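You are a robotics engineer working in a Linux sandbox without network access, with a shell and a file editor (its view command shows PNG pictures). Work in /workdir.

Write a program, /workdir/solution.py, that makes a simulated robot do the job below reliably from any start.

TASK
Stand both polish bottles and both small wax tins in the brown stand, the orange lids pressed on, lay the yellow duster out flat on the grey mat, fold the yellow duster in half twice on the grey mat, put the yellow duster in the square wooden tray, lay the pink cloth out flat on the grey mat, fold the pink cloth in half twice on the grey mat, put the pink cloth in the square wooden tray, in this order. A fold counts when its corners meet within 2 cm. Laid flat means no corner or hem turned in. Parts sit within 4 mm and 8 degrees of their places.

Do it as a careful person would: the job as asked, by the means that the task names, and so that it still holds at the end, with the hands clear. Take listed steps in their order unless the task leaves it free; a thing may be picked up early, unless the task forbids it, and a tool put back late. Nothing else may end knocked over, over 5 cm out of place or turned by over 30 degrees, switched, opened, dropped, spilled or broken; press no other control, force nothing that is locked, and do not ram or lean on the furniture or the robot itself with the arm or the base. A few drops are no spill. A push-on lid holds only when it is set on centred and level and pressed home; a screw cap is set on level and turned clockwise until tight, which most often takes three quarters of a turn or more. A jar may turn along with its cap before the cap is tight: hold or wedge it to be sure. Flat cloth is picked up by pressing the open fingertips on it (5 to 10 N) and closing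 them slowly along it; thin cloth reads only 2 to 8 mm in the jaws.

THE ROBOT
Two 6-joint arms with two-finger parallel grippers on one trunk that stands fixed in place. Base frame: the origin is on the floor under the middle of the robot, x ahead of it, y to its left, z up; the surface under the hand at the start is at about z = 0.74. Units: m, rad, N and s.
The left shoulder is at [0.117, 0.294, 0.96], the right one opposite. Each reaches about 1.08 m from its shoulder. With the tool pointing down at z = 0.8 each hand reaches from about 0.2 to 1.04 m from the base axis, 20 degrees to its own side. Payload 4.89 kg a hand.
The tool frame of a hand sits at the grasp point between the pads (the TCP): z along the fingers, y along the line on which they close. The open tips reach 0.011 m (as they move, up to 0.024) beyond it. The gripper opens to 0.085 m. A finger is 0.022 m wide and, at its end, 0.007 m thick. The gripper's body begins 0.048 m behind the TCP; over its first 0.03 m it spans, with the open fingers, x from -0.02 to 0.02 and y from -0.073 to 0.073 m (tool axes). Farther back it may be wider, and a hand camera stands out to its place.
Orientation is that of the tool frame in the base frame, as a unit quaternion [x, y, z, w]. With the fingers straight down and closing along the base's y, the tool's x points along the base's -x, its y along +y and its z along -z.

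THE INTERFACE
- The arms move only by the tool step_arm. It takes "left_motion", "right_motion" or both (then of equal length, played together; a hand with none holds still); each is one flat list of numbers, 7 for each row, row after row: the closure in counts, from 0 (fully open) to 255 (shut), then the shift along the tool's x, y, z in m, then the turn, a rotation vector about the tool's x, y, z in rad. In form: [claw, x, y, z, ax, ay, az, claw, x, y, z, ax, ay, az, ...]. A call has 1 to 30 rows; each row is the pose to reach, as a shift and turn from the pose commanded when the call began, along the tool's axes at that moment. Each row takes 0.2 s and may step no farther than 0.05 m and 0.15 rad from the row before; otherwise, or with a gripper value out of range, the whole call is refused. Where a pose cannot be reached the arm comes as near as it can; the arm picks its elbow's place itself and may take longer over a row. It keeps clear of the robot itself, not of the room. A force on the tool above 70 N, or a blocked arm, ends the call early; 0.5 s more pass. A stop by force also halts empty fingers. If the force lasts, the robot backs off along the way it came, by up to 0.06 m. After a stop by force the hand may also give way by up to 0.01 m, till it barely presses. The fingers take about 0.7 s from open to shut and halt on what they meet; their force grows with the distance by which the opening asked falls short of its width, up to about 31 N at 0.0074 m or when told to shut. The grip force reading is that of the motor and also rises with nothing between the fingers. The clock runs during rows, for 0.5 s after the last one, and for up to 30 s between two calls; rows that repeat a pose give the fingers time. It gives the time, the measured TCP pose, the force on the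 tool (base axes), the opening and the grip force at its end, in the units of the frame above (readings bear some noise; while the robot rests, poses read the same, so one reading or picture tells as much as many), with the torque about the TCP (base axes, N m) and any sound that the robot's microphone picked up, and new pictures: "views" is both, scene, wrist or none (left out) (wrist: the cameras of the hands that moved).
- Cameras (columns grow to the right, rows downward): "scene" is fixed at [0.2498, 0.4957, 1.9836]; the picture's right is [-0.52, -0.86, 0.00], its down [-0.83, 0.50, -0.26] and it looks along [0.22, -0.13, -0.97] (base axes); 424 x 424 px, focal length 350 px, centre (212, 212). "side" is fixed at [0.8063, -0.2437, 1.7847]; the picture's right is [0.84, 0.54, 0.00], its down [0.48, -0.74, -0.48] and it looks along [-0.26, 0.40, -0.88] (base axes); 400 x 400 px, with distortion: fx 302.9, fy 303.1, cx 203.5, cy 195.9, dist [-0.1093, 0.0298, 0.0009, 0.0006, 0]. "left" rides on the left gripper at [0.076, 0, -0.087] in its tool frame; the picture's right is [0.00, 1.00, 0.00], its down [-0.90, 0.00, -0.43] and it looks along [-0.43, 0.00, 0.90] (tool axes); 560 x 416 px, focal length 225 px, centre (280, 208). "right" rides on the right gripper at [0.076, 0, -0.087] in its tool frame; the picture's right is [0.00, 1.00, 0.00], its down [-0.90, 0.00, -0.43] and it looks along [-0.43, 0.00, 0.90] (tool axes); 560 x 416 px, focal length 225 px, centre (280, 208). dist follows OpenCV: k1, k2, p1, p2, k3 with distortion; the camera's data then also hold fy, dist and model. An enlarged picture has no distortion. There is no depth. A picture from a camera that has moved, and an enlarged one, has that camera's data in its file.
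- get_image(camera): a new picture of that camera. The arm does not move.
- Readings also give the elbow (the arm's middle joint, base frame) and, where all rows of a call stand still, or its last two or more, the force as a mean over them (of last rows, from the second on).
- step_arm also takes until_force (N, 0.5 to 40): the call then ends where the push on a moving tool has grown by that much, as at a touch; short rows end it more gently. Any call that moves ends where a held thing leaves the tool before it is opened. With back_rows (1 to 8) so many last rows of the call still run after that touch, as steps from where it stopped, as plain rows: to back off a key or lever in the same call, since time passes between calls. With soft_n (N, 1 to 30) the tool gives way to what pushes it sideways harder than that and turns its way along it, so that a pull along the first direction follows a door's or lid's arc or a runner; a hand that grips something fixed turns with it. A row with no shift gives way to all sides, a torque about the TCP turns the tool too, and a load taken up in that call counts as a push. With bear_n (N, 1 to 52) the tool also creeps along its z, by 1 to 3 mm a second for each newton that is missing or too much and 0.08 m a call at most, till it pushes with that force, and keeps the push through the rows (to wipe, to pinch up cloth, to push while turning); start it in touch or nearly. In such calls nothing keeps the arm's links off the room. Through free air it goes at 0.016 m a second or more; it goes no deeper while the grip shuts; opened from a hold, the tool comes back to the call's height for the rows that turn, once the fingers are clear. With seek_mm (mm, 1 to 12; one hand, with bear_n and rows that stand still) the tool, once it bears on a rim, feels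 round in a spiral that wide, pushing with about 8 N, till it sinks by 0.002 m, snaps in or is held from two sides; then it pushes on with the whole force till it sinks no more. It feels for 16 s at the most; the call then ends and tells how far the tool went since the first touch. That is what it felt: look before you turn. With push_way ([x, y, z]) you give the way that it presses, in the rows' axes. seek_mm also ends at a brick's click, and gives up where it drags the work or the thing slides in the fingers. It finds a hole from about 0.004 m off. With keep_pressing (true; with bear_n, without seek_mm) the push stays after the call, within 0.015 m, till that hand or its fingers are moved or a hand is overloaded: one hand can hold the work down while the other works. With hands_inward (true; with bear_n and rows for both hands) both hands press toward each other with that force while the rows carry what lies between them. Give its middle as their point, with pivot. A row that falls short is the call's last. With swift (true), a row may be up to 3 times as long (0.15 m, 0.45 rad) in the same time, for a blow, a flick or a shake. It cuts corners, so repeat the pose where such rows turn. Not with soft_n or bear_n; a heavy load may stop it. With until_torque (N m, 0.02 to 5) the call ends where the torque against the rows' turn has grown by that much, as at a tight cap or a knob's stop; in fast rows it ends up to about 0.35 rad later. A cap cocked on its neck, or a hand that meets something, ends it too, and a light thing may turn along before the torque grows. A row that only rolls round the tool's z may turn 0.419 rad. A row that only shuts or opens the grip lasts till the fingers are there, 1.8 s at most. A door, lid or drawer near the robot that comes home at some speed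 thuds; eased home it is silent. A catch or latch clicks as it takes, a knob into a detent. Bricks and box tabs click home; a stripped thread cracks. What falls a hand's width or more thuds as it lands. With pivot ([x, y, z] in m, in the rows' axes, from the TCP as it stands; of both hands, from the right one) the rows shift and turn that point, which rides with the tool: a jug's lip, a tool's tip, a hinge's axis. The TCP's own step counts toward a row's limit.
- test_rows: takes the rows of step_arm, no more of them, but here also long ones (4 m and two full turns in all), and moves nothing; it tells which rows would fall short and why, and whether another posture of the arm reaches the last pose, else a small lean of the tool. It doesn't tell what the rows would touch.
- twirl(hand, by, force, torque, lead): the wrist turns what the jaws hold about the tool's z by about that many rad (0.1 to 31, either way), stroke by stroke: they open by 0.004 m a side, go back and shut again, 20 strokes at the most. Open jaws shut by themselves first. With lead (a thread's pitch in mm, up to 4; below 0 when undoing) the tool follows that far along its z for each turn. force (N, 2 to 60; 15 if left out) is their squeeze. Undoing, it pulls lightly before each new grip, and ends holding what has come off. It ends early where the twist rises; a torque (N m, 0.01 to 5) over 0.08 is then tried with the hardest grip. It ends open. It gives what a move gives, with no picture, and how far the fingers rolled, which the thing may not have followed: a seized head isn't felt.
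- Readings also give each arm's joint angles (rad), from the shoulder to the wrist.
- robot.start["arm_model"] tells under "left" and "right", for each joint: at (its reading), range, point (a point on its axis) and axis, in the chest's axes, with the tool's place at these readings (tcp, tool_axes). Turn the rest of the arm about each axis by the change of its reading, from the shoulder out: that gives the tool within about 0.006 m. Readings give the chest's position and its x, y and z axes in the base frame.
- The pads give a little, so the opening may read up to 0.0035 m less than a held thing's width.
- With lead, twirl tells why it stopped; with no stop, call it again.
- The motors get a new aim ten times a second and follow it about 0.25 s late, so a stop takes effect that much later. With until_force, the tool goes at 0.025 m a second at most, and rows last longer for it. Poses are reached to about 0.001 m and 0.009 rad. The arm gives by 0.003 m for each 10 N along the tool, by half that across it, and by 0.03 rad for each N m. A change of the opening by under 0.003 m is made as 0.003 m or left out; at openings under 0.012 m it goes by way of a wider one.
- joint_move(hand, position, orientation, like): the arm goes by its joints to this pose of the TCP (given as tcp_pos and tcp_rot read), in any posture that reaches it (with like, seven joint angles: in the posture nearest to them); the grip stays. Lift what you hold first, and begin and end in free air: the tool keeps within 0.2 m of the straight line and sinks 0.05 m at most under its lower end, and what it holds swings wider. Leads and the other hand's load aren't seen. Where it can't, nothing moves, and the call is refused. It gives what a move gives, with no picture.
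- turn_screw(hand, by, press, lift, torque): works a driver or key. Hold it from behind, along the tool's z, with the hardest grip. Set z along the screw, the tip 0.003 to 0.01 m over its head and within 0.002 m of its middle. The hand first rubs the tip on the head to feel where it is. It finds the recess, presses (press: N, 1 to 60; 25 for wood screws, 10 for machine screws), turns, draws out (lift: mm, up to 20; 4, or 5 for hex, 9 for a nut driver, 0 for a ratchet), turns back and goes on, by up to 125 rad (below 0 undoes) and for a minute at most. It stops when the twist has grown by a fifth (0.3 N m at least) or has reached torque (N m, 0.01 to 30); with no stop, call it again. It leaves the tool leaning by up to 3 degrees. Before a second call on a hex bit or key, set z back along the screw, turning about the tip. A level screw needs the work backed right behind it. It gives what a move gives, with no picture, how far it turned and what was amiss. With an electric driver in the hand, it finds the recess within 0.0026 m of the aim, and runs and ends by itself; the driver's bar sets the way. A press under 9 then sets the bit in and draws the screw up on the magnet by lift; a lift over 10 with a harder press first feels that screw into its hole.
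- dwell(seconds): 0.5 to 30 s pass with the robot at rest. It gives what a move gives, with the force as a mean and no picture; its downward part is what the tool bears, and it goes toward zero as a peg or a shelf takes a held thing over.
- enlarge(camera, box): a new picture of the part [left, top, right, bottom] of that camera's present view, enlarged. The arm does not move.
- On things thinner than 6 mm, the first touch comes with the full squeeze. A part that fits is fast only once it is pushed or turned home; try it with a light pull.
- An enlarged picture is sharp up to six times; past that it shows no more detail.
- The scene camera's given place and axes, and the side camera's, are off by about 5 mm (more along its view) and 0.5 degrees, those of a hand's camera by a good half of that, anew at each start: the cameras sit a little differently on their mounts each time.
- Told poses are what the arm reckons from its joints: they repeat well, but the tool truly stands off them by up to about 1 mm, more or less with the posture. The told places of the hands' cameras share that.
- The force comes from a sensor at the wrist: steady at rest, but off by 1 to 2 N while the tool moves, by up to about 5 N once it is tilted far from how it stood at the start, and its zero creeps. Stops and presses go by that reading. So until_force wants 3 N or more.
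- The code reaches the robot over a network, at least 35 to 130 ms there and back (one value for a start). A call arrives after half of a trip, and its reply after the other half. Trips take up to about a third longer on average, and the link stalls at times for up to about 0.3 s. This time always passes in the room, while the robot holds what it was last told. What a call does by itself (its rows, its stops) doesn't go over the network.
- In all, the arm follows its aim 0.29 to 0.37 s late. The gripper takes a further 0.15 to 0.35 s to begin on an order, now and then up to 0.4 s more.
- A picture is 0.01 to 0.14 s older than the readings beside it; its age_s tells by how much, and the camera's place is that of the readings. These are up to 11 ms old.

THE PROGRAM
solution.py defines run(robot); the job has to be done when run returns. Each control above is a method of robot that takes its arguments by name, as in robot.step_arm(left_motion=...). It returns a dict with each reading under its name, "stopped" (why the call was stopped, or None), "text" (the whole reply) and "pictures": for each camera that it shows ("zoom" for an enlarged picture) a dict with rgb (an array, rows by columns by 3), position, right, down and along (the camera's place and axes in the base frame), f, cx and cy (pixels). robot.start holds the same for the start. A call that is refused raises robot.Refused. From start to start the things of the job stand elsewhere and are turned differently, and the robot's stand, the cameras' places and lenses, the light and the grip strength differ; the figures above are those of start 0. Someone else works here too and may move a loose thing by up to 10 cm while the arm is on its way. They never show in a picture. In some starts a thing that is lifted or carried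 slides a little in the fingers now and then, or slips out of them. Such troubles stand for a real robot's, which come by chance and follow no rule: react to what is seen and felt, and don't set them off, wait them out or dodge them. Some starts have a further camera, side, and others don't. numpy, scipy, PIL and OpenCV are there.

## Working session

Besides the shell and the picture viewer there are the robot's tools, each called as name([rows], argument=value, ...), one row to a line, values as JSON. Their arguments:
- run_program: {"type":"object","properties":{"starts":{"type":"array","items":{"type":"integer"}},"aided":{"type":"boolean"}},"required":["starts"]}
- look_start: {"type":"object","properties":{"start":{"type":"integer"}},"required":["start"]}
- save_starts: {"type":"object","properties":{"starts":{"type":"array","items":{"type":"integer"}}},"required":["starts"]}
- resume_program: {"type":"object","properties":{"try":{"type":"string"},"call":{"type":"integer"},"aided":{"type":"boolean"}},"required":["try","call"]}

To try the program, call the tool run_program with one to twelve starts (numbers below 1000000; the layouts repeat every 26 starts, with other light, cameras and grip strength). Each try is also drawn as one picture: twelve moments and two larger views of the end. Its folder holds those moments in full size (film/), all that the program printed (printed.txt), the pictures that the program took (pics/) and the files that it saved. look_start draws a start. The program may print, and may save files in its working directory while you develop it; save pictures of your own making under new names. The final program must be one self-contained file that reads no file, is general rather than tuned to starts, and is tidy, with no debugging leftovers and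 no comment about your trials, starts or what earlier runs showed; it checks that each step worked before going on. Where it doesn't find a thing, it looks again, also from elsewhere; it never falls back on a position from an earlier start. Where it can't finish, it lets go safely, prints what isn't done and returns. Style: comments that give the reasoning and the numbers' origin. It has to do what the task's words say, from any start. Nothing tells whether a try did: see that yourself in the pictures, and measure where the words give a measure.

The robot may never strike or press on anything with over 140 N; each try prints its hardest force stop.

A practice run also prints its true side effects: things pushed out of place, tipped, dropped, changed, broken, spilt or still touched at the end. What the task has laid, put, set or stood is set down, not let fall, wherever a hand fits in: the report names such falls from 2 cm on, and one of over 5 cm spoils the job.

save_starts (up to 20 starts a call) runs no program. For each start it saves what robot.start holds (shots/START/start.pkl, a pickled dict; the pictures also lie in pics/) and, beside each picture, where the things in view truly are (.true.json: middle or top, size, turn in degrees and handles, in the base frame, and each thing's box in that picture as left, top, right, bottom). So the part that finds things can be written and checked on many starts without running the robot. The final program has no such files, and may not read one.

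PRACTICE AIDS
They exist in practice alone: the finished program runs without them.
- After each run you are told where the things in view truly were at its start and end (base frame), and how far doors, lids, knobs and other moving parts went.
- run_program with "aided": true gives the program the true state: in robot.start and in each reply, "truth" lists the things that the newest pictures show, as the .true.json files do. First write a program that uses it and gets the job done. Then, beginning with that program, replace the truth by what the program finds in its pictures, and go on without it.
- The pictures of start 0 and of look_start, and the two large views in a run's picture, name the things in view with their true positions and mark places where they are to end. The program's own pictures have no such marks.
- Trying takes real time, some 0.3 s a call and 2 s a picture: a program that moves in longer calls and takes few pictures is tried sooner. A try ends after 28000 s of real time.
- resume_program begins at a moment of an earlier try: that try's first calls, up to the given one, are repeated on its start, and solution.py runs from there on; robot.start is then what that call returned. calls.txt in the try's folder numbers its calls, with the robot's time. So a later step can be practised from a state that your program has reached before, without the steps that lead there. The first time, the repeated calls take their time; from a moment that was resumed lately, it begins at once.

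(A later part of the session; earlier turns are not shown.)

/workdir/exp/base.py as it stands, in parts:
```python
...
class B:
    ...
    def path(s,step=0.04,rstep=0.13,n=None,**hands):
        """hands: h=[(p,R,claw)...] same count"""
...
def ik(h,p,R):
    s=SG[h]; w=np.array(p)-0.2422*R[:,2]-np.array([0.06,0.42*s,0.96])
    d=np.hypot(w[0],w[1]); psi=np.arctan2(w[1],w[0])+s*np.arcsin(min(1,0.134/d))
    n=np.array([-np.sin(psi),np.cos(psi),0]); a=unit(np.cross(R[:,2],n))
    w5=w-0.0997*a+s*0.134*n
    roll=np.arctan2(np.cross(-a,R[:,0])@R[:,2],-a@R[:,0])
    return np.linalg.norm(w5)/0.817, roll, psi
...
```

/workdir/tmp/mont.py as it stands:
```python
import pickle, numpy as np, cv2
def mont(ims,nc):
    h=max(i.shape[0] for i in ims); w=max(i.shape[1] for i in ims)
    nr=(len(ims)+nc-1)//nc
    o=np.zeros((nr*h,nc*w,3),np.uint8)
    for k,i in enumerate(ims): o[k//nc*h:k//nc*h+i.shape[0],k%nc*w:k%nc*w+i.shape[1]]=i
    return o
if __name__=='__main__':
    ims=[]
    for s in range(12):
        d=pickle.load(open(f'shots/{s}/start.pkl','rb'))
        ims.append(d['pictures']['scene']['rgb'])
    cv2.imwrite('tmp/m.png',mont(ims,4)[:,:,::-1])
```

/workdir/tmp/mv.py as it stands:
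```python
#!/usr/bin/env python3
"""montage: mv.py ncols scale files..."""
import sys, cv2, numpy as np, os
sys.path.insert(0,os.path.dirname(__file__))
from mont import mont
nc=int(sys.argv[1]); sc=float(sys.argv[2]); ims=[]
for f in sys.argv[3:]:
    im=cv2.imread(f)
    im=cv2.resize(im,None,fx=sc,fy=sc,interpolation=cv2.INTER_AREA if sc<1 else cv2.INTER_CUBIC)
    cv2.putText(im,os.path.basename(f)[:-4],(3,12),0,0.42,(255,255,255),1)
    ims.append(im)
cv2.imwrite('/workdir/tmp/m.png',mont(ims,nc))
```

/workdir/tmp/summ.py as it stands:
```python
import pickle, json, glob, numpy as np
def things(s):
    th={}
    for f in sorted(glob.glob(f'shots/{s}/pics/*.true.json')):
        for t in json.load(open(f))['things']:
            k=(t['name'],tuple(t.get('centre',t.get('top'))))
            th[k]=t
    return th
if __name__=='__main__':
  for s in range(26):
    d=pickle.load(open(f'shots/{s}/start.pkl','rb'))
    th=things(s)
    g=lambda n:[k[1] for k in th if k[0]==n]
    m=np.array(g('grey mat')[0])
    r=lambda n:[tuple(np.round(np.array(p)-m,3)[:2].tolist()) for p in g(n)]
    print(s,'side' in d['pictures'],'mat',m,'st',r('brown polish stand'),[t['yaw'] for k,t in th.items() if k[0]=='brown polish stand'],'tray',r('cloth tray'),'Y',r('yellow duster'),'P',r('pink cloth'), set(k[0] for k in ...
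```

run_program(starts=[0,3,9,11,12,17], aided=true)

```text
start 0: the program ran to its end; ended at 35 s after 14 calls; force stops 0; side effects: none; picture: runs/005_start0/film.png
truly, at the start (base frame, m): small wax tin middle [0.389, 0.098, 0.758], turned -119.0 degrees; polish bottle middle [0.403, 0.02, 0.783], turned -70.0 degrees; small wax tin middle [0.46, -0.109, 0.758], turned 14.0 degrees; polish bottle middle [0.405, -0.044, 0.783], turned 100.0 degrees; orange tin lid middle [0.504, -0.019, 0.747], turned 24.0 degrees; orange tin lid middle [0.488, 0.121, 0.747], turned 47.0 degrees; yellow duster middle [0.484, 0.774, 0.757], its own corners [[0.518, 0.657, 0.745], [0.52, 0.746, 0.741], [0.417, 0.857, 0.769], [0.557, 0.741, 0.741]], 23% lying open; grey mat top [0.605, 0.405, 0.742], turned -90.0 degrees; cloth tray top [0.791, -0.004, 0.747], turned -91.0 degrees; pink cloth middle [0.738, 0.828, 0.761], its own corners [[0.747, 0.925, 0.741], [0.729, 0.854, 0.741], [0.682, 0.793, 0.783], [0.725, 0.887, 0.741]], 23% lying open; brown polish stand middle [0.59, -0.006, 0.755], turned -90.0 degrees; square wooden tray middle [0.791, -0.004, 0.757], turned -91.0 degrees
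truly, at the end (base frame, m): small wax tin middle [0.389, 0.098, 0.758], turned -119.0 degrees; polish bottle middle [0.403, 0.02, 0.783], turned -70.0 degrees; small wax tin middle [0.46, -0.109, 0.758], turned 14.0 degrees; polish bottle middle [0.405, -0.044, 0.783], turned 100.0 degrees; orange tin lid middle [0.504, -0.019, 0.747], turned 24.0 degrees; orange tin lid middle [0.488, 0.121, 0.747], turned 47.0 degrees; yellow duster middle [0.628, 0.489, 0.751], its own corners [[0.603, 0.7, 0.741], [0.615, 0.451, 0.755], [0.534, 0.295, 0.748], [0.669, 0.483, 0.744]], 42% lying open; grey mat top [0.605, 0.405, 0.742], turned -90.0 degrees; cloth tray top [0.791, -0.004, 0.747], turned -91.0 degrees; pink cloth middle [0.738, 0.828, 0.761], its own corners [[0.747, 0.925, 0.741], [0.729, 0.854, 0.741], [0.682, 0.793, 0.783], [0.725, 0.887, 0.741]], 23% lying open; brown polish stand middle [0.59, -0.006, 0.755], turned -90.0 degrees; square wooden tray middle [0.791, -0.004, 0.757], turned -91.0 degrees
04:52:15
yellow duster [[0.518 0.657 0.745]
 [0.52  0.746 0.741]
 [0.417 0.857 0.769]
 [0.557 0.741 0.741]] 0
  stopped: stopped in row 1 (left hand): the force on the tool changed by as much as was asked; the commanded pose now lies on the row's line, as far along as the tool got
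touch left t 8.6 p [0.5116 0.6812 0.7636] F [0.1 0.4 3. ] gap 0.0493 gf 0.3
pinch left t 16.4 p [0.5114 0.682  0.7664] F [-0.9 -0.4  5.6] gap 0.0028 gf 9.3
 left t 22.7 p [0.5917 0.4071 1.2327] F [-0.6  0.3  0.1] gap 0.0028 gf 9.1
 right t 22.7 p [0.5188 0.0541 1.0698] F [ 0.2 -3.3 -2.2] gap 0.0851 gf 0.1
(np.float64(0.6363826397665944), np.float64(3.0478481372531028), np.float64(0.20218713887716805)) [0.202, 0.73, 0.0, 1.765, 4.245, 0.18, 3.046]
[{'name': 'yellow duster', 'centre': [0.587, 0.429, 1.032], 'corners': [[0.539, 0.4, 0.953], [0.548, 0.368, 0.973], [0.655, 0.421, 0.858], [0.593, 0.489, 0.919]], 'top_z': 1.224, 'own_corners': [[0.598, 0.387, 1.224], [0.594, 0.399, 0.974], [0.637, 0.425, 0.837], [0.54, 0.372, 0.96]], 'lies_open': 0.1}]
[{'name': 'yellow duster', 'centre': [0.62, 0.408, 1.024], 'corners': [[0.589, 0.46, 0.961], [0.592, 0.343, 0.862], [0.671, 0.364, 0.916], [0.629, 0.461, 0.942]], 'top_z': 1.225, 'own_corners': [[0.572, 0.4, 1.225], [0.594, 0.417, 0.963], [0.6, 0.359, 0.831], [0.603, 0.473, 0.945]], 'lies_open': 0.11}]
[{'name': 'yellow duster', 'centre': [0.628, 0.489, 0.751], 'corners': [[0.534, 0.295, 0.748], [0.684, 0.391, 0.747], [0.7, 0.566, 0.743], [0.603, 0.7, 0.741]], 'top_z': 0.772, 'own_corners': [[0.603, 0.7, 0.741], [0.615, 0.451, 0.755], [0.534, 0.295, 0.748], [0.669, 0.483, 0.744]], 'lies_open': 0.42}]
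119.71561884880066 35.4 04:54:14

start 3: the program ran to its end; ended at 29 s after 14 calls; force stops 0; side effects: none; picture: runs/005_start3/film.png
truly, at the start (base frame, m): small wax tin middle [0.399, -0.076, 0.758], turned 14.0 degrees; polish bottle middle [0.44, -0.148, 0.783], turned -51.0 degrees; small wax tin middle [0.496, -0.044, 0.758], turned -74.0 degrees; polish bottle middle [0.378, 0.015, 0.783], turned -159.0 degrees; orange tin lid middle [0.344, -0.177, 0.747], turned -64.0 degrees; orange tin lid middle [0.494, 0.054, 0.747], turned -16.0 degrees; yellow duster middle [0.465, 0.808, 0.759], its own corners [[0.449, 0.692, 0.742], [0.496, 0.772, 0.741], [0.451, 0.917, 0.759], [0.423, 0.727, 0.76]], 19% lying open; grey mat top [0.605, 0.355, 0.742], turned -90.0 degrees; cloth tray top [0.776, -0.075, 0.747], turned -86.0 degrees; pink cloth middle [0.734, 0.73, 0.763], its own corners [[0.707, 0.823, 0.741], [0.712, 0.777, 0.741], [0.723, 0.674, 0.783], [0.68, 0.757, 0.741]], 24% lying open; brown polish stand middle [0.59, -0.056, 0.755], turned -90.0 degrees; square wooden tray middle [0.776, -0.075, 0.757], turned -86.0 degrees
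truly, at the end (base frame, m): small wax tin middle [0.399, -0.076, 0.758], turned 14.0 degrees; polish bottle middle [0.44, -0.148, 0.783], turned -51.0 degrees; small wax tin middle [0.496, -0.044, 0.758], turned -74.0 degrees; polish bottle middle [0.378, 0.015, 0.783], turned -159.0 degrees; orange tin lid middle [0.344, -0.177, 0.747], turned -64.0 degrees; orange tin lid middle [0.494, 0.054, 0.747], turned -16.0 degrees; yellow duster middle [0.465, 0.808, 0.759], its own corners [[0.449, 0.692, 0.742], [0.496, 0.772, 0.741], [0.451, 0.917, 0.759], [0.423, 0.727, 0.76]], 19% lying open; grey mat top [0.605, 0.355, 0.742], turned -90.0 degrees; cloth tray top [0.776, -0.075, 0.747], turned -86.0 degrees; pink cloth middle [0.724, 0.729, 0.757], its own corners [[0.68, 0.82, 0.741], [0.707, 0.765, 0.741], [0.722, 0.673, 0.784], [0.642, 0.773, 0.741]], 27% lying open; brown polish stand middle [0.59, -0.056, 0.755], turned -90.0 degrees; square wooden tray middle [0.776, -0.075, 0.757], turned -86.0 degrees
04:52:12
pink cloth [[0.707 0.823 0.741]
 [0.712 0.777 0.741]
 [0.723 0.674 0.783]
 [0.68  0.757 0.741]] 0
  stopped: stopped in row 1 (left hand): the force on the tool changed by as much as was asked; the commanded pose now lies on the row's line, as far along as the tool got
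touch left t 7.9 p [0.7143 0.7995 0.7672] F [0.5 0.  2.5] gap 0.0501 gf 0.7
pinch left t 10.4 p [0.7144 0.7999 0.7693] F [1.4 1.2 5.2] gap 0.0 gf 0.1
 left t 16.7 p [0.6246 0.3817 1.2307] F [ 0.1  0.4 -0.1] gap 0.0 gf 0.1
 right t 16.7 p [ 0.5369 -0.0029  1.0768] F [-3.3 -6.7  0.6] gap 0.0852 gf 0.0
(np.float64(0.5231040534024206), np.float64(1.2874049662259466), np.float64(0.0831265842653694)) [0.084, 0.33, 0.0, 2.044, 2.417, 0.033, 1.29]
[{'name': 'pink cloth', 'centre': [0.724, 0.729, 0.757], 'corners': [[0.682, 0.835, 0.741], [0.684, 0.614, 0.748], [0.757, 0.642, 0.743], [0.76, 0.822, 0.742]], 'top_z': 0.8, 'own_corners': [[0.68, 0.82, 0.741], [0.707, 0.765, 0.741], [0.722, 0.673, 0.784], [0.642, 0.773, 0.741]], 'lies_open': 0.27}]
[{'name': 'pink cloth', 'centre': [0.724, 0.729, 0.757], 'corners': [[0.682, 0.835, 0.741], [0.684, 0.614, 0.748], [0.757, 0.642, 0.743], [0.76, 0.822, 0.742]], 'top_z': 0.8, 'own_corners': [[0.68, 0.82, 0.741], [0.707, 0.765, 0.741], [0.722, 0.673, 0.784], [0.642, 0.773, 0.741]], 'lies_open': 0.27}]
[{'name': 'pink cloth', 'centre': [0.724, 0.729, 0.757], 'corners': [[0.682, 0.835, 0.741], [0.684, 0.614, 0.748], [0.757, 0.642, 0.743], [0.76, 0.822, 0.742]], 'top_z': 0.8, 'own_corners': [[0.68, 0.82, 0.741], [0.707, 0.765, 0.741], [0.722, 0.673, 0.784], [0.642, 0.773, 0.741]], 'lies_open': 0.27}]
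57.10414671897888 28.8 04:53:09

start 9: the program ran to its end; ended at 30 s after 14 calls; force stops 0; side effects: none; picture: runs/005_start9/film.png
truly, at the start (base frame, m): small wax tin middle [0.36, 0.072, 0.758], turned 33.0 degrees; polish bottle middle [0.481, 0.022, 0.783], turned -169.0 degrees; small wax tin middle [0.563, 0.095, 0.758], turned -160.0 degrees; polish bottle middle [0.541, -0.034, 0.783], turned -99.0 degrees; orange tin lid middle [0.469, 0.096, 0.747], turned 127.0 degrees; orange tin lid middle [0.432, -0.102, 0.747], turned 65.0 degrees; yellow duster middle [0.475, 0.861, 0.761], its own corners [[0.472, 0.739, 0.743], [0.523, 0.826, 0.741], [0.427, 0.95, 0.755], [0.488, 0.778, 0.763]], 19% lying open; grey mat top [0.655, 0.405, 0.742], turned -90.0 degrees; cloth tray top [0.831, -0.023, 0.747], turned -90.0 degrees; pink cloth middle [0.726, 0.82, 0.763], its own corners [[0.723, 0.935, 0.751], [0.726, 0.842, 0.741], [0.691, 0.797, 0.767], [0.702, 0.894, 0.742]], 24% lying open; brown polish stand middle [0.64, -0.006, 0.755], turned -90.0 degrees; square wooden tray middle [0.831, -0.023, 0.757], turned -90.0 degrees
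truly, at the end (base frame, m): small wax tin middle [0.36, 0.072, 0.758], turned 33.0 degrees; polish bottle middle [0.481, 0.022, 0.783], turned -169.0 degrees; small wax tin middle [0.563, 0.095, 0.758], turned -160.0 degrees; polish bottle middle [0.541, -0.034, 0.783], turned -99.0 degrees; orange tin lid middle [0.469, 0.096, 0.747], turned 127.0 degrees; orange tin lid middle [0.432, -0.102, 0.747], turned 65.0 degrees; yellow duster middle [0.475, 0.861, 0.761], its own corners [[0.472, 0.739, 0.743], [0.523, 0.826, 0.741], [0.427, 0.95, 0.755], [0.488, 0.778, 0.763]], 19% lying open; grey mat top [0.655, 0.405, 0.742], turned -90.0 degrees; cloth tray top [0.831, -0.023, 0.747], turned -90.0 degrees; pink cloth middle [0.629, 0.518, 0.755], its own corners [[0.685, 0.677, 0.757], [0.646, 0.406, 0.746], [0.592, 0.495, 0.744], [0.647, 0.462, 0.765]], 29% lying open; brown polish stand middle [0.64, -0.006, 0.755], turned -90.0 degrees
04:52:16
pink cloth [[0.723 0.935 0.751]
 [0.726 0.842 0.741]
 [0.691 0.797 0.767]
 [0.702 0.894 0.742]] 0
  stopped: stopped in row 1 (left hand): the force on the tool changed by as much as was asked; the commanded pose now lies on the row's line, as far along as the tool got
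touch left t 8.8 p [0.7242 0.9102 0.7666] F [ 0.1 -0.2  1.6] gap 0.0504 gf 0.2
pinch left t 12.4 p [0.7241 0.9104 0.7694] F [0.1 1.  6.4] gap 0.0016 gf 40.8
 left t 15.3 p [0.7237 0.9104 1.118 ] F [-0.3  0.2 -0.5] gap 0.0016 gf 40.8
 right t 15.3 p [ 0.4722 -0.0093  1.0917] F [-0.6  0.2 -1. ] gap 0.0851 gf 0.2
(np.float64(0.7318513396607549), np.float64(0.548024087588081), np.float64(0.5500249975883574)) [0.55, 0.182, 0.0, 1.501, 1.682, 1.569, 0.55]
[{'name': 'pink cloth', 'centre': [0.719, 0.892, 0.957], 'corners': [[0.655, 0.929, 0.863], [0.66, 0.863, 0.833], [0.786, 0.854, 0.878], [0.74, 0.935, 0.862]], 'top_z': 1.139, 'own_corners': [[0.716, 0.951, 1.084], [0.786, 0.86, 0.866], [0.665, 0.897, 0.877], [0.751, 0.883, 0.905]], 'lies_open': 0.11}]
[{'name': 'pink cloth', 'centre': [0.696, 0.915, 0.954], 'corners': [[0.637, 0.92, 0.862], [0.7, 0.851, 0.929], [0.763, 0.916, 1.083], [0.668, 0.989, 0.836]], 'top_z': 1.136, 'own_corners': [[0.763, 0.916, 1.083], [0.695, 0.856, 0.858], [0.703, 0.972, 0.875], [0.677, 0.878, 0.905]], 'lies_open': 0.12}]
[{'name': 'pink cloth', 'centre': [0.629, 0.518, 0.755], 'corners': [[0.562, 0.425, 0.755], [0.665, 0.408, 0.752], [0.685, 0.677, 0.757], [0.622, 0.691, 0.764]], 'top_z': 0.782, 'own_corners': [[0.685, 0.677, 0.757], [0.646, 0.406, 0.746], [0.592, 0.495, 0.744], [0.647, 0.462, 0.765]], 'lies_open': 0.29}]
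116.81111264228821 30.1 04:54:13

start 11: the program ran to its end; ended at 30 s after 14 calls; force stops 0; side effects: none; picture: runs/005_start11/film.png
truly, at the start (base frame, m): small wax tin middle [0.433, -0.052, 0.758], turned -59.0 degrees; polish bottle middle [0.32, -0.119, 0.783], turned 109.0 degrees; small wax tin middle [0.449, 0.024, 0.758], turned -178.0 degrees; polish bottle middle [0.47, -0.119, 0.783], turned -13.0 degrees; orange tin lid middle [0.335, 0.103, 0.747], turned 129.0 degrees; orange tin lid middle [0.427, 0.105, 0.747], turned 15.0 degrees; yellow duster middle [0.343, 0.834, 0.762], its own corners [[0.395, 0.735, 0.748], [0.392, 0.823, 0.741], [0.291, 0.922, 0.741], [0.366, 0.748, 0.758]], 18% lying open; grey mat top [0.555, 0.405, 0.742], turned -90.0 degrees; cloth tray top [0.737, -0.024, 0.747], turned -88.0 degrees; pink cloth middle [0.659, 0.849, 0.761], its own corners [[0.648, 0.94, 0.741], [0.657, 0.854, 0.741], [0.605, 0.804, 0.774], [0.644, 0.924, 0.741]], 24% lying open; brown polish stand middle [0.54, -0.006, 0.755], turned -90.0 degrees; square wooden tray middle [0.737, -0.024, 0.757], turned -88.0 degrees
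truly, at the end (base frame, m): small wax tin middle [0.433, -0.052, 0.758], turned -59.0 degrees; polish bottle middle [0.32, -0.119, 0.783], turned 109.0 degrees; small wax tin middle [0.449, 0.024, 0.758], turned -178.0 degrees; polish bottle middle [0.47, -0.119, 0.783], turned -13.0 degrees; orange tin lid middle [0.335, 0.103, 0.747], turned 129.0 degrees; orange tin lid middle [0.427, 0.105, 0.747], turned 15.0 degrees; yellow duster middle [0.343, 0.834, 0.762], its own corners [[0.395, 0.735, 0.748], [0.392, 0.823, 0.741], [0.291, 0.922, 0.741], [0.366, 0.748, 0.758]], 18% lying open; grey mat top [0.555, 0.405, 0.742], turned -90.0 degrees; cloth tray top [0.737, -0.024, 0.747], turned -88.0 degrees; pink cloth middle [0.518, 0.537, 0.754], its own corners [[0.61, 0.584, 0.743], [0.552, 0.391, 0.758], [0.528, 0.537, 0.743], [0.556, 0.688, 0.744]], 33% lying open; brown polish stand middle [0.54, -0.006, 0.755], turned -90.0 degrees; square wooden tray middle [0.737, -0.024, 0.757], turned -88.0 degrees
04:52:16
pink cloth [[0.648 0.94  0.741]
 [0.657 0.854 0.741]
 [0.605 0.804 0.774]
 [0.644 0.924 0.741]] 0
  stopped: stopped in row 1 (left hand): the force on the tool changed by as much as was asked; the commanded pose now lies on the row's line, as far along as the tool got
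touch left t 9.0 p [0.6515 0.9158 0.766 ] F [0.3 0.8 2.2] gap 0.0497 gf 0.5
pinch left t 12.2 p [0.6511 0.9152 0.7681] F [-0.8  0.5  5.3] gap 0.0029 gf 37.6
 left t 18.5 p [0.571  0.4433 1.2314] F [ 0.4  0.3 -1.1] gap 0.0029 gf 37.5
 right t 18.5 p [0.4787 0.0527 1.0704] F [ 2.2 -0.7  0.9] gap 0.0851 gf 0.0
(np.float64(0.5911121377158656), np.float64(3.046853338417275), np.float64(0.21650406466577415)) [0.216, 0.677, 0.0, 1.88, 4.309, 0.194, 3.046]
[{'name': 'pink cloth', 'centre': [0.574, 0.405, 1.098], 'corners': [[0.488, 0.39, 0.996], [0.582, 0.335, 1.015], [0.63, 0.427, 1.094], [0.577, 0.496, 1.161]], 'top_z': 1.229, 'own_corners': [[0.577, 0.496, 1.161], [0.58, 0.434, 0.946], [0.488, 0.39, 0.996], [0.567, 0.465, 1.205]], 'lies_open': 0.13}]
[{'name': 'pink cloth', 'centre': [0.541, 0.443, 1.095], 'corners': [[0.477, 0.438, 1.02], [0.561, 0.388, 1.09], [0.626, 0.43, 1.167], [0.532, 0.533, 0.999]], 'top_z': 1.229, 'own_corners': [[0.626, 0.43, 1.167], [0.584, 0.445, 0.946], [0.532, 0.533, 0.999], [0.593, 0.448, 1.203]], 'lies_open': 0.12}]
[{'name': 'pink cloth', 'centre': [0.518, 0.537, 0.754], 'corners': [[0.446, 0.439, 0.748], [0.577, 0.394, 0.746], [0.556, 0.688, 0.744], [0.529, 0.683, 0.754]], 'top_z': 0.796, 'own_corners': [[0.61, 0.584, 0.743], [0.552, 0.391, 0.758], [0.528, 0.537, 0.743], [0.556, 0.688, 0.744]], 'lies_open': 0.33}]
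109.24573945999146 30.3 04:54:05

start 12: the program ran to its end; ended at 32 s after 14 calls; force stops 0; side effects: none; picture: runs/005_start12/film.png
truly, at the start (base frame, m): small wax tin middle [0.452, -0.115, 0.758], turned 175.0 degrees; polish bottle middle [0.393, 0.013, 0.783], turned 75.0 degrees; small wax tin middle [0.317, -0.019, 0.758], turned -101.0 degrees; polish bottle middle [0.469, -0.026, 0.783], turned 19.0 degrees; orange tin lid middle [0.349, 0.095, 0.747], turned -157.0 degrees; orange tin lid middle [0.457, 0.097, 0.747], turned -76.0 degrees; yellow duster middle [0.37, 0.821, 0.762], its own corners [[0.392, 0.708, 0.745], [0.414, 0.798, 0.741], [0.325, 0.917, 0.75], [0.376, 0.735, 0.763]], 18% lying open; grey mat top [0.555, 0.405, 0.742], turned -90.0 degrees; cloth tray top [0.73, 0.013, 0.747], turned -88.0 degrees; pink cloth middle [0.698, 0.807, 0.764], its own corners [[0.702, 0.903, 0.741], [0.675, 0.827, 0.741], [0.677, 0.761, 0.785], [0.678, 0.872, 0.757]], 20% lying open; brown polish stand middle [0.54, -0.006, 0.755], turned -90.0 degrees; square wooden tray middle [0.73, 0.013, 0.757], turned -88.0 degrees
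truly, at the end (base frame, m): small wax tin middle [0.452, -0.115, 0.758], turned 175.0 degrees; polish bottle middle [0.393, 0.013, 0.783], turned 75.0 degrees; small wax tin middle [0.317, -0.019, 0.758], turned -101.0 degrees; polish bottle middle [0.469, -0.026, 0.783], turned 19.0 degrees; orange tin lid middle [0.349, 0.095, 0.747], turned -157.0 degrees; orange tin lid middle [0.457, 0.097, 0.747], turned -76.0 degrees; yellow duster middle [0.601, 0.584, 0.763], its own corners [[0.524, 0.638, 0.754], [0.556, 0.615, 0.745], [0.661, 0.441, 0.75], [0.568, 0.669, 0.755]], 21% lying open; grey mat top [0.555, 0.405, 0.742], turned -90.0 degrees; cloth tray top [0.73, 0.013, 0.747], turned -88.0 degrees; pink cloth middle [0.698, 0.807, 0.764], its own corners [[0.702, 0.903, 0.741], [0.675, 0.827, 0.741], [0.677, 0.761, 0.785], [0.678, 0.872, 0.757]], 20% lying open; brown polish stand middle [0.54, -0.006, 0.755], turned -90.0 degrees; square wooden tray middle [0.73, 0.013, 0.757], turned -88.0 degrees
04:52:12
yellow duster [[0.392 0.708 0.745]
 [0.414 0.798 0.741]
 [0.325 0.917 0.75 ]
 [0.376 0.735 0.763]] 0
  stopped: stopped in row 1 (left hand): the force on the tool changed by as much as was asked; the commanded pose now lies on the row's line, as far along as the tool got
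touch left t 8.9 p [0.3871 0.733  0.7633] F [-0.1 -0.4  2.9] gap 0.0496 gf 0.6
pinch left t 12.7 p [0.3868 0.733  0.7661] F [-1.2 -1.5  8.3] gap 0.0045 gf 25.6
 left t 19.6 p [0.526  0.4146 1.2326] F [ 0.2  0.3 -0.6] gap 0.0045 gf 26.1
 right t 19.6 p [0.4794 0.0443 1.0641] F [-0.1 -0.1  3.5] gap 0.0851 gf 0.1
(np.float64(0.5856770554609844), np.float64(3.054231734387111), np.float64(0.19899755696503196)) [0.199, 0.686, 0.0, 1.892, 4.339, 0.182, 3.056]
[{'name': 'yellow duster', 'centre': [0.521, 0.454, 1.156], 'corners': [[0.476, 0.415, 1.125], [0.531, 0.387, 1.236], [0.589, 0.485, 1.069], [0.576, 0.516, 1.021]], 'top_z': 1.255, 'own_corners': [[0.531, 0.387, 1.236], [0.476, 0.415, 1.125], [0.576, 0.516, 1.021], [0.524, 0.417, 1.231]], 'lies_open': 0.1}]
[{'name': 'yellow duster', 'centre': [0.567, 0.421, 1.154], 'corners': [[0.499, 0.416, 1.236], [0.6, 0.355, 1.065], [0.634, 0.369, 1.02], [0.528, 0.466, 1.122]], 'top_z': 1.253, 'own_corners': [[0.499, 0.416, 1.236], [0.528, 0.466, 1.122], [0.634, 0.369, 1.02], [0.53, 0.417, 1.232]], 'lies_open': 0.11}]
[{'name': 'yellow duster', 'centre': [0.601, 0.584, 0.763], 'corners': [[0.524, 0.638, 0.754], [0.613, 0.465, 0.772], [0.661, 0.441, 0.75], [0.614, 0.671, 0.748]], 'top_z': 0.803, 'own_corners': [[0.524, 0.638, 0.754], [0.556, 0.615, 0.745], [0.661, 0.441, 0.75], [0.568, 0.669, 0.755]], 'lies_open': 0.21}]
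120.4513292312622 31.5 04:54:13

start 17: the program ran to its end; ended at 28 s after 14 calls; force stops 0; side effects: none; picture: runs/005_start17/film.png
truly, at the start (base frame, m): small wax tin middle [0.336, -0.024, 0.758], turned 67.0 degrees; polish bottle middle [0.46, -0.114, 0.783], turned -152.0 degrees; small wax tin middle [0.417, 0.031, 0.758], turned -79.0 degrees; polish bottle middle [0.336, 0.137, 0.783], turned -97.0 degrees; orange tin lid middle [0.327, -0.121, 0.747], turned 15.0 degrees; orange tin lid middle [0.407, 0.104, 0.747], turned -86.0 degrees; yellow duster middle [0.437, 0.854, 0.761], its own corners [[0.439, 0.748, 0.745], [0.457, 0.821, 0.741], [0.453, 0.963, 0.771], [0.411, 0.777, 0.745]], 19% lying open; grey mat top [0.555, 0.405, 0.742], turned -90.0 degrees; cloth tray top [0.745, -0.001, 0.747], turned -92.0 degrees; pink cloth middle [0.648, 0.85, 0.758], its own corners [[0.642, 0.959, 0.741], [0.658, 0.872, 0.741], [0.603, 0.804, 0.768], [0.582, 0.927, 0.743]], 28% lying open; brown polish stand middle [0.54, -0.006, 0.755], turned -90.0 degrees; square wooden tray middle [0.745, -0.001, 0.757], turned -92.0 degrees
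truly, at the end (base frame, m): small wax tin middle [0.336, -0.024, 0.758], turned 67.0 degrees; polish bottle middle [0.46, -0.114, 0.783], turned -152.0 degrees; small wax tin middle [0.417, 0.031, 0.758], turned -79.0 degrees; polish bottle middle [0.336, 0.137, 0.783], turned -97.0 degrees; orange tin lid middle [0.327, -0.121, 0.747], turned 15.0 degrees; orange tin lid middle [0.407, 0.104, 0.747], turned -86.0 degrees; yellow duster middle [0.437, 0.854, 0.761], its own corners [[0.439, 0.748, 0.745], [0.457, 0.821, 0.741], [0.453, 0.963, 0.771], [0.411, 0.777, 0.745]], 19% lying open; grey mat top [0.555, 0.405, 0.742], turned -90.0 degrees; cloth tray top [0.745, -0.001, 0.747], turned -92.0 degrees; pink cloth middle [0.504, 0.562, 0.758], its own corners [[0.607, 0.642, 0.743], [0.545, 0.578, 0.746], [0.543, 0.39, 0.743], [0.502, 0.525, 0.743]], 30% lying open; brown polish stand middle [0.54, -0.006, 0.755], turned -90.0 degrees; square wooden tray middle [0.745, -0.001, 0.757], turned -92.0 degrees
04:52:17
pink cloth [[0.642 0.959 0.741]
 [0.658 0.872 0.741]
 [0.603 0.804 0.768]
 [0.582 0.927 0.743]] 0
  stopped: stopped in row 1 (left hand): the force on the tool changed by as much as was asked; the commanded pose now lies on the row's line, as far along as the tool got
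touch left t 8.4 p [0.6438 0.9343 0.766 ] F [-0.4  0.1  0.6] gap 0.0499 gf 0.5
pinch left t 11.8 p [0.6438 0.9339 0.7685] F [1.  0.6 5.3] gap 0.0029 gf 38.0
  stopped: stopped in row 3 (left hand): the arm was blocked; the commanded pose is now the measured one
 left t 13.0 p [0.6439 0.9331 0.7828] F [ 0.7 -0.2  0. ] gap 0.0029 gf 37.7
 right t 13.0 p [0.4683 0.0743 1.0042] F [ 1.   0.  -0.6] gap 0.0852 gf 0.0
(np.float64(0.73485897709831), np.float64(0.6693513004582994), np.float64(0.669352273645462)) [0.67, 0.363, 0.0, 1.494, 1.857, 1.571, 0.67]
[{'name': 'pink cloth', 'centre': [0.637, 0.854, 0.758], 'corners': [[0.558, 0.931, 0.743], [0.589, 0.732, 0.754], [0.691, 0.777, 0.756], [0.642, 0.978, 0.742]], 'top_z': 0.798, 'own_corners': [[0.642, 0.978, 0.742], [0.649, 0.869, 0.741], [0.594, 0.798, 0.758], [0.558, 0.931, 0.743]], 'lies_open': 0.29}]
[{'name': 'pink cloth', 'centre': [0.605, 0.872, 0.756], 'corners': [[0.513, 0.934, 0.743], [0.59, 0.739, 0.751], [0.658, 0.782, 0.755], [0.684, 0.952, 0.749]], 'top_z': 0.805, 'own_corners': [[0.684, 0.952, 0.749], [0.606, 0.886, 0.743], [0.576, 0.803, 0.743], [0.513, 0.934, 0.743]], 'lies_open': 0.27}]
[{'name': 'pink cloth', 'centre': [0.504, 0.562, 0.758], 'corners': [[0.421, 0.465, 0.757], [0.543, 0.39, 0.743], [0.607, 0.642, 0.743], [0.506, 0.662, 0.754]], 'top_z': 0.798, 'own_corners': [[0.607, 0.642, 0.743], [0.545, 0.578, 0.746], [0.543, 0.39, 0.743], [0.502, 0.525, 0.743]], 'lies_open': 0.3}]
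111.4979510307312 28.0 04:54:09
```

```bash
cd /workdir/runs; ls 005_start0/pics/*.png | xargs -n1 basename | tr '\n' ' '; cat 005_start9/calls.txt | tr '\n' ';'; python3 /workdir/tmp/mv.py 4 0.8 $(for s in 0 11 12; do ls 005_start$s/pics/*.png | grep -v 000_ | sed -n '2p;3p;5p;6p'; done) 005_start17/film/0[3-6]*
```

```text
000_left.png 000_right.png 000_scene.png 000_side.png 002_left.png 008_left.png 011_right.png 012_left.png 014_right.png 018_left.png 1 3.4 s step_arm;2 3.5 s get_image;3 7.3 s step_arm;4 8.8 s step_arm;5 12.4 s step_arm;6 12.4 s get_image;7 15.3 s step_arm;8 15.3 s get_image;9 15.4 s get_image;10 18.6 s step_arm;11 18.7 s get_image;12 25.6 s step_arm;13 30.1 s step_arm;14 30.2 s get_image;
```

View /workdir/tmp/m.png

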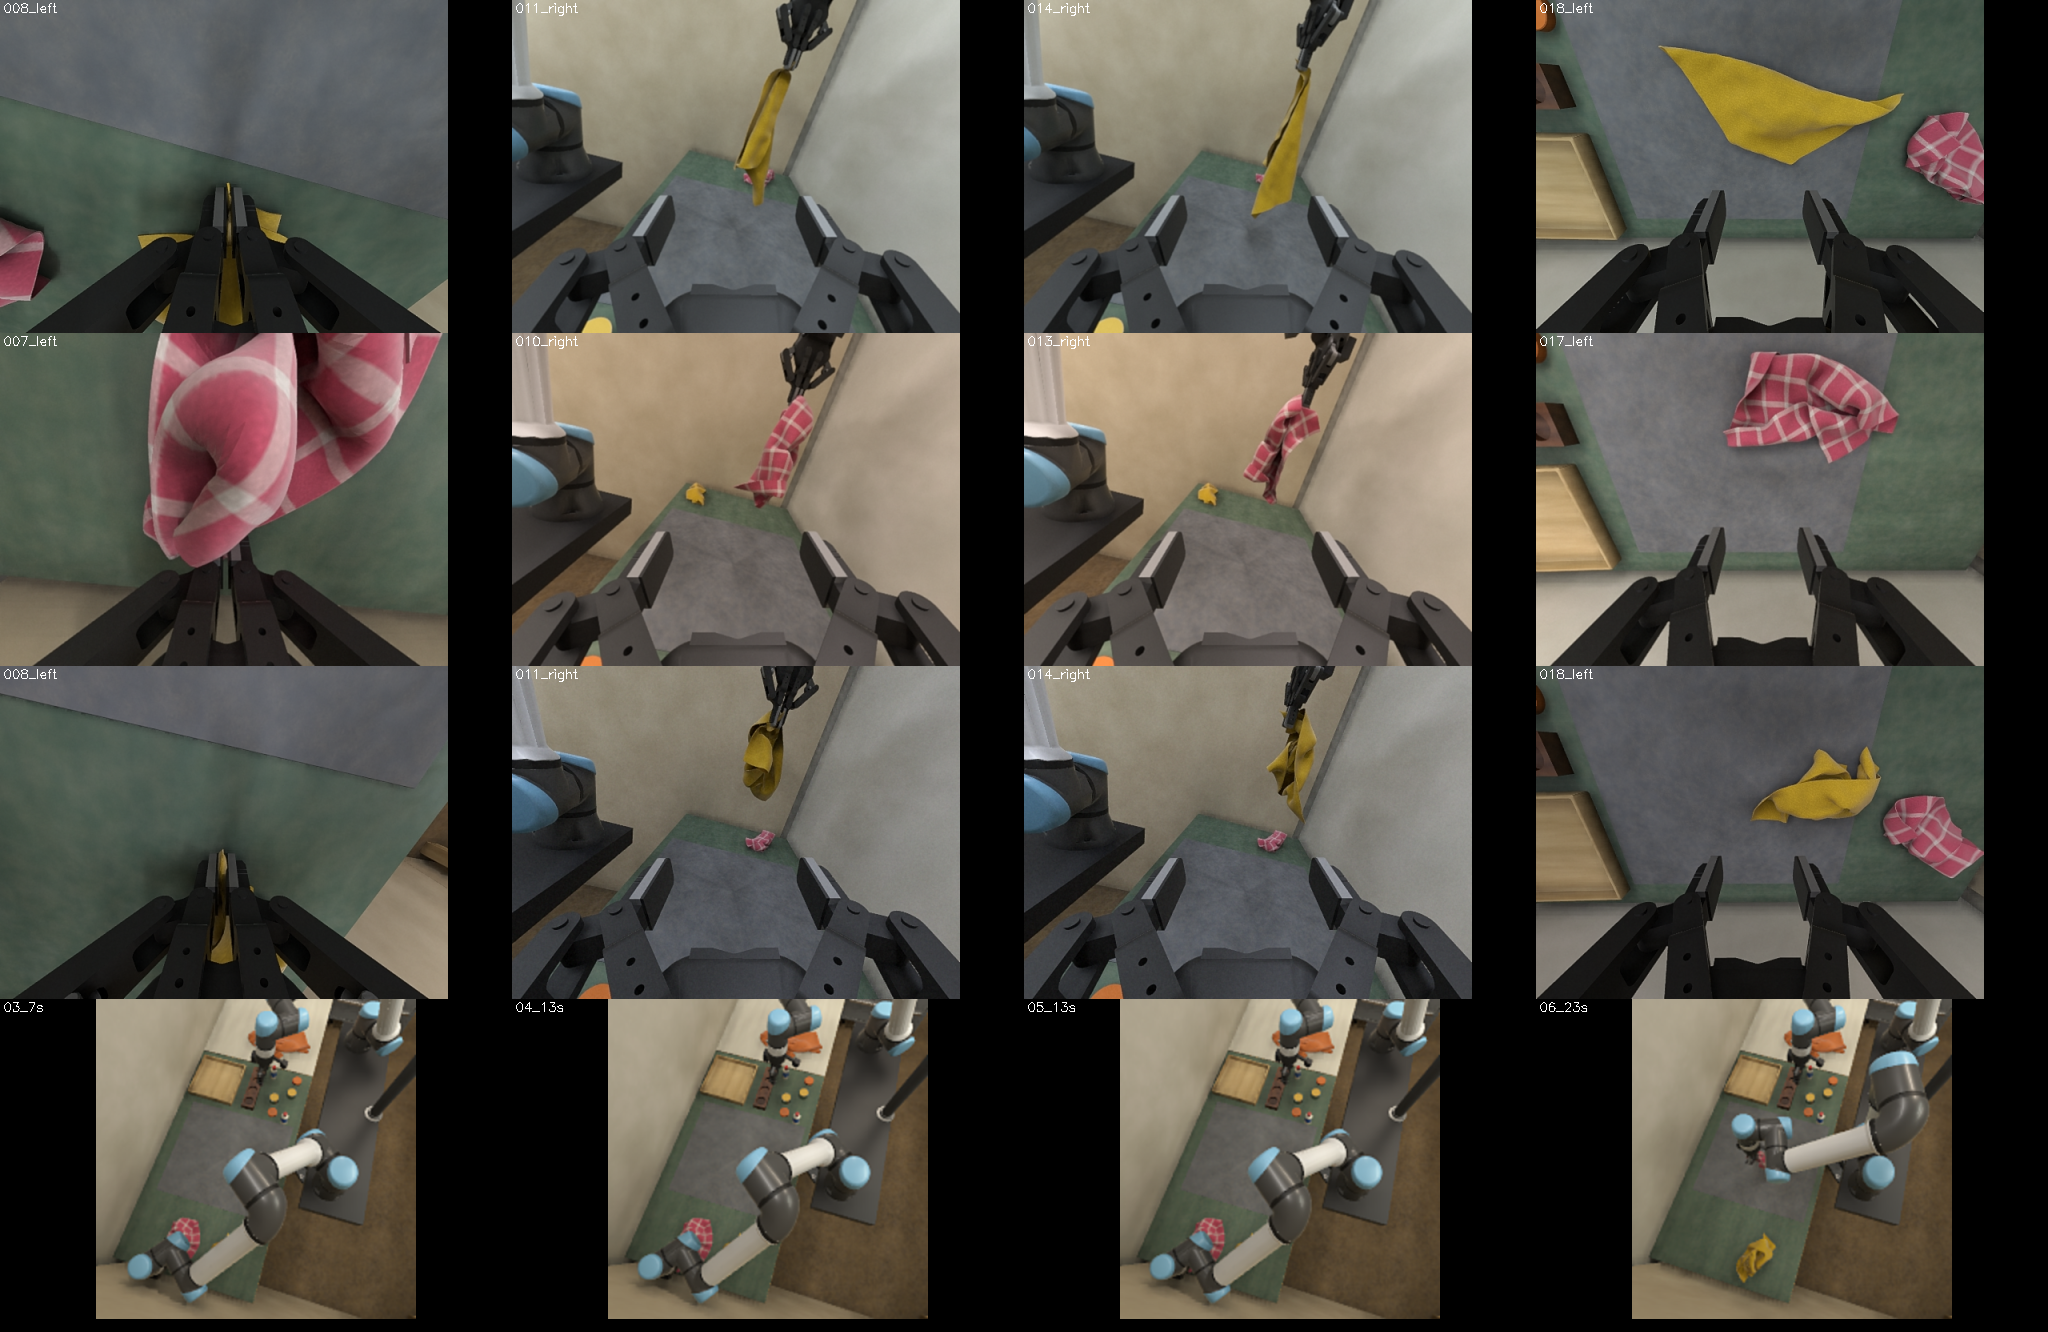

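```bash
cd /workdir && cat > tmp/walls.py <<'E'
import sys; sys.path.insert(0,'tmp')
from summ import *
import cv2
def proj(c,P):
    d=P-c['position']; z=d@c['along']; x=d@c['right']/z; y=d@c['down']/z
    if 'dist' in c:
        k1,k2,p1,p2,k3=c['dist']; r2=x*x+y*y; g=1+k1*r2+k2*r2*r2
        x,y=x*g+2*p1*x*y+p2*(r2+2*x*x), y*g+p1*(r2+2*y*y)+2*p2*x*y
    return c['cx']+c['f']*x-0.5, c['cy']+c.get('fy',c['f'])*y-0.5
def rect(c,x0,x1,y0,y1,z,res):
    X,Y=np.meshgrid(np.arange(x0,x1,res),np.arange(y0,y1,res),indexing='ij')
    u,v=proj(c,np.dstack([X,Y,0*X+z]))
    return cv2.remap(c['rgb'],u.astype('f4'),v.astype('f4'),cv2.INTER_LINEAR)
if __name__=='__main__':
    out=[]
    for s,cam,z in [(4,'left',0.74),(4,'left',0.0),(4,'scene',0.0),(2,'scene',0.0),(8,'scene',0.0),(13,'scene',0.0)]:
        d=pickle.load(open(f'shots/{s}/start.pkl','rb')); m=[k[1] for k in things(s) if k[0]=='grey mat'][0]
        im=rect(d['pictures'][cam],m[0]-1.0,m[0]+0.5,m[1]-0.7,m[1]+0.9,z,0.004).copy()
        for k in range(0,16): cv2.line(im,(k*25,0),(k*25,8+8*(k==7)),(255,0,0),1); cv2.line(im,(0,k*25),(8+8*(k==10),k*25),(255,0,0),1)
        cv2.line(im,(325,0),(325,375),(0,255,0),1)
        out.append(im)
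    from mont import mont
    cv2.imwrite('tmp/m.png',mont(out,3)[:,:,::-1])
E
python3 tmp/walls.py
```

```text
(no output)
```

View /workdir/tmp/m.png

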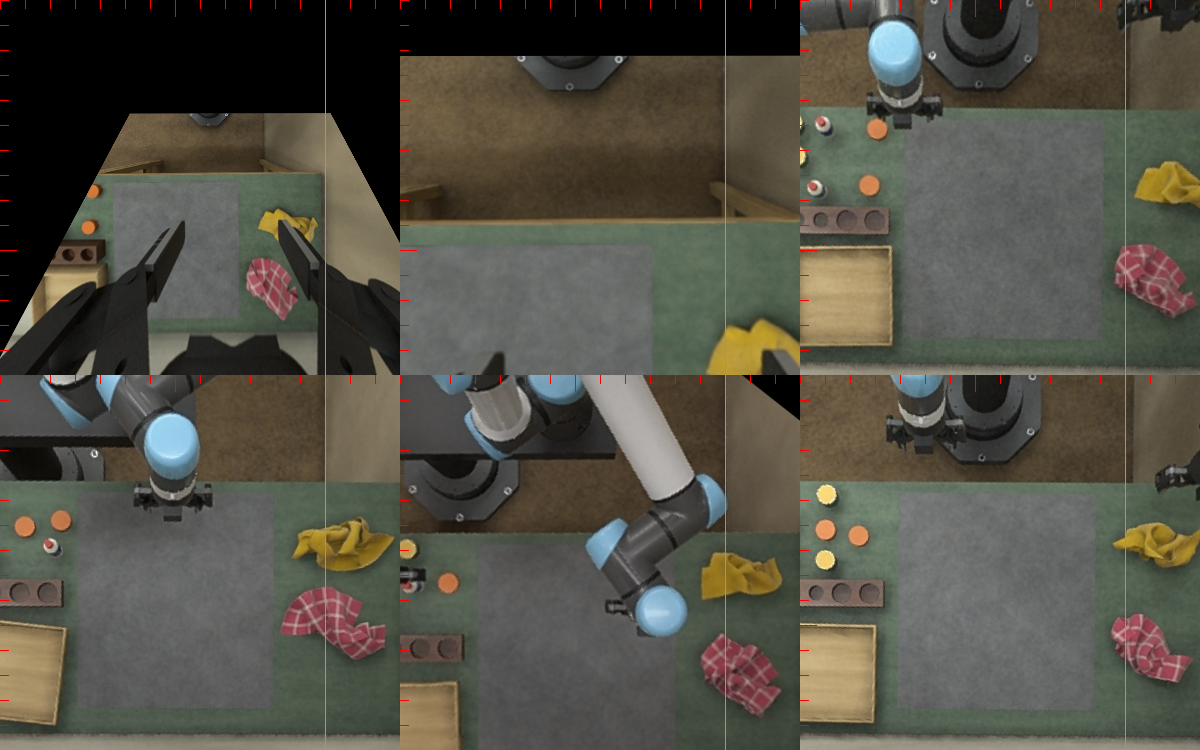

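```bash
cd /workdir
cat > tmp/col.py <<'E'
import sys; sys.path.insert(0,'tmp')
from walls import *
np.set_printoptions(precision=2,suppress=True,linewidth=200)
for s in range(0,26,2):
    d=pickle.load(open(f'shots/{s}/start.pkl','rb')); th=things(s)
    g=lambda n:[np.array(k[1]) for k in th if k[0]==n]
    m=g('grey mat')[0]
    for cam in ['right']:
        c=d['pictures'][cam]
        def col(p,r=0.008,n=5):
            im=rect(c,p[0]-r,p[0]+r,p[1]-r,p[1]+r,p[2],2*r/n).reshape(-1,3).astype(float)
            return np.median(im,0)+1
        mat=col(m+[-0.15,-0.2,0],0.03)
        f=lambda x:np.array([np.log(x[0]/x[1]*mat[1]/mat[0]),np.log(x[2]/x[1]*mat[1]/mat[2]),np.log(x[1]/mat[1])])
        print(s,'mat',mat,'tab',f(col(m+[-0.29,-0.25,0])),'lid',f(col(g('orange tin lid')[1]+[0,0,.007])),'wax',f(col(g('small wax tin')[1]+[0,0,.016])),'cap',f(col(g('polish bottle')[1]+[0,0,.044],.003)),'stand',f(col(m+[-0.015,-0.381,0.028],.002)))
E
python3 tmp/col.py
```

```text
0 mat [ 99.  104.5 109. ] tab [-0.13 -0.14  0.09] lid [ 0.49 -0.48  0.21] wax [ 0.2  -0.69  0.52] cap [ 0.79 -0.04 -0.24] stand [ 0.27 -0.18 -0.54]
2 mat [103.  105.  104.5] tab [-0.15 -0.15  0.  ] lid [ 0.45 -0.38  0.36] wax [ 0.2  -0.69  0.68] cap [ 1.06 -0.09 -0.35] stand [ 0.28 -0.19 -0.45]
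4 mat [111.5 106.   99. ] tab [-0.14 -0.15  0.02] lid [ 0.55 -0.74  0.12] wax [ 0.17 -0.75  0.63] cap [ 1.15 -0.15 -0.55] stand [ 0.09 -0.1  -1.41]
6 mat [102.5 102.  100. ] tab [-0.14 -0.15 -0.04] lid [ 0.46 -0.41  0.25] wax [ 0.19 -0.71  0.57] cap [ 0.93 -0.08 -0.36] stand [ 0.29 -0.19 -0.56]
8 mat [104.  103.5 103. ] tab [-0.15 -0.16 -0.06] lid [ 0.47 -0.49  0.22] wax [ 0.19 -0.69  0.48] cap [ 1.09 -0.12 -0.53] stand [ 0.31 -0.25 -0.65]
10 mat [112.  113.5 113. ] tab [ 0.01  0.   -4.73] lid [ 0.52 -0.54  0.14] wax [ 0.01  0.   -4.73] cap [ 0.86 -0.05 -0.35] stand [ 0.18 -0.05 -0.46]
12 mat [ 94.  98. 105.] tab [ 0.04 -0.07 -4.58] lid [ 0.48 -0.42  0.22] wax [ 0.22 -0.69  0.6 ] cap [ 1.11 -0.11 -0.65] stand [ 0.25 -0.15 -0.44]
14 mat [133. 131. 128.] tab [-0.14 -0.14  0.01] lid [ 0.5  -0.59  0.15] wax [ 0.11 -0.68  0.55] cap [ 0.92 -0.09 -0.38] stand [ 0.28 -0.2  -0.51]
16 mat [92.5 89.  86. ] tab [-0.04  0.03 -4.49] lid [ 0.53 -0.59  0.17] wax [ 0.18 -0.68  0.61] cap [-0.04  0.03 -4.49] stand [ 0.25 -0.15 -0.41]
18 mat [110. 107. 105.] tab [-0.14 -0.16 -0.07] lid [ 0.52 -0.53  0.05] wax [ 0.19 -0.73  0.5 ] cap [ 1.17 -0.14 -0.78] stand [ 0.29 -0.2  -0.67]
20 mat [123.  121.5 116.5] tab [-0.01  0.04 -4.8 ] lid [ 0.42 -0.36  0.28] wax [ 0.19 -0.68  0.51] cap [-0.01  0.04 -4.8 ] stand [ 0.2  -0.14 -0.33]
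22 mat [126.  123.5 121. ] tab [-0.13 -0.14  0.01] lid [ 0.46 -0.53  0.18] wax [ 0.15 -0.68  0.52] cap [ 1.13 -0.15 -0.57] stand [ 0.33 -0.21 -0.72]
24 mat [86.  85.  85.5] tab [-0.01 -0.01 -4.44] lid [-0.01 -0.01 -4.44] wax [ 0.19 -0.67  0.62] cap [ 1.03 -0.08 -0.38] stand [ 0.19 -0.07 -0.22]
```

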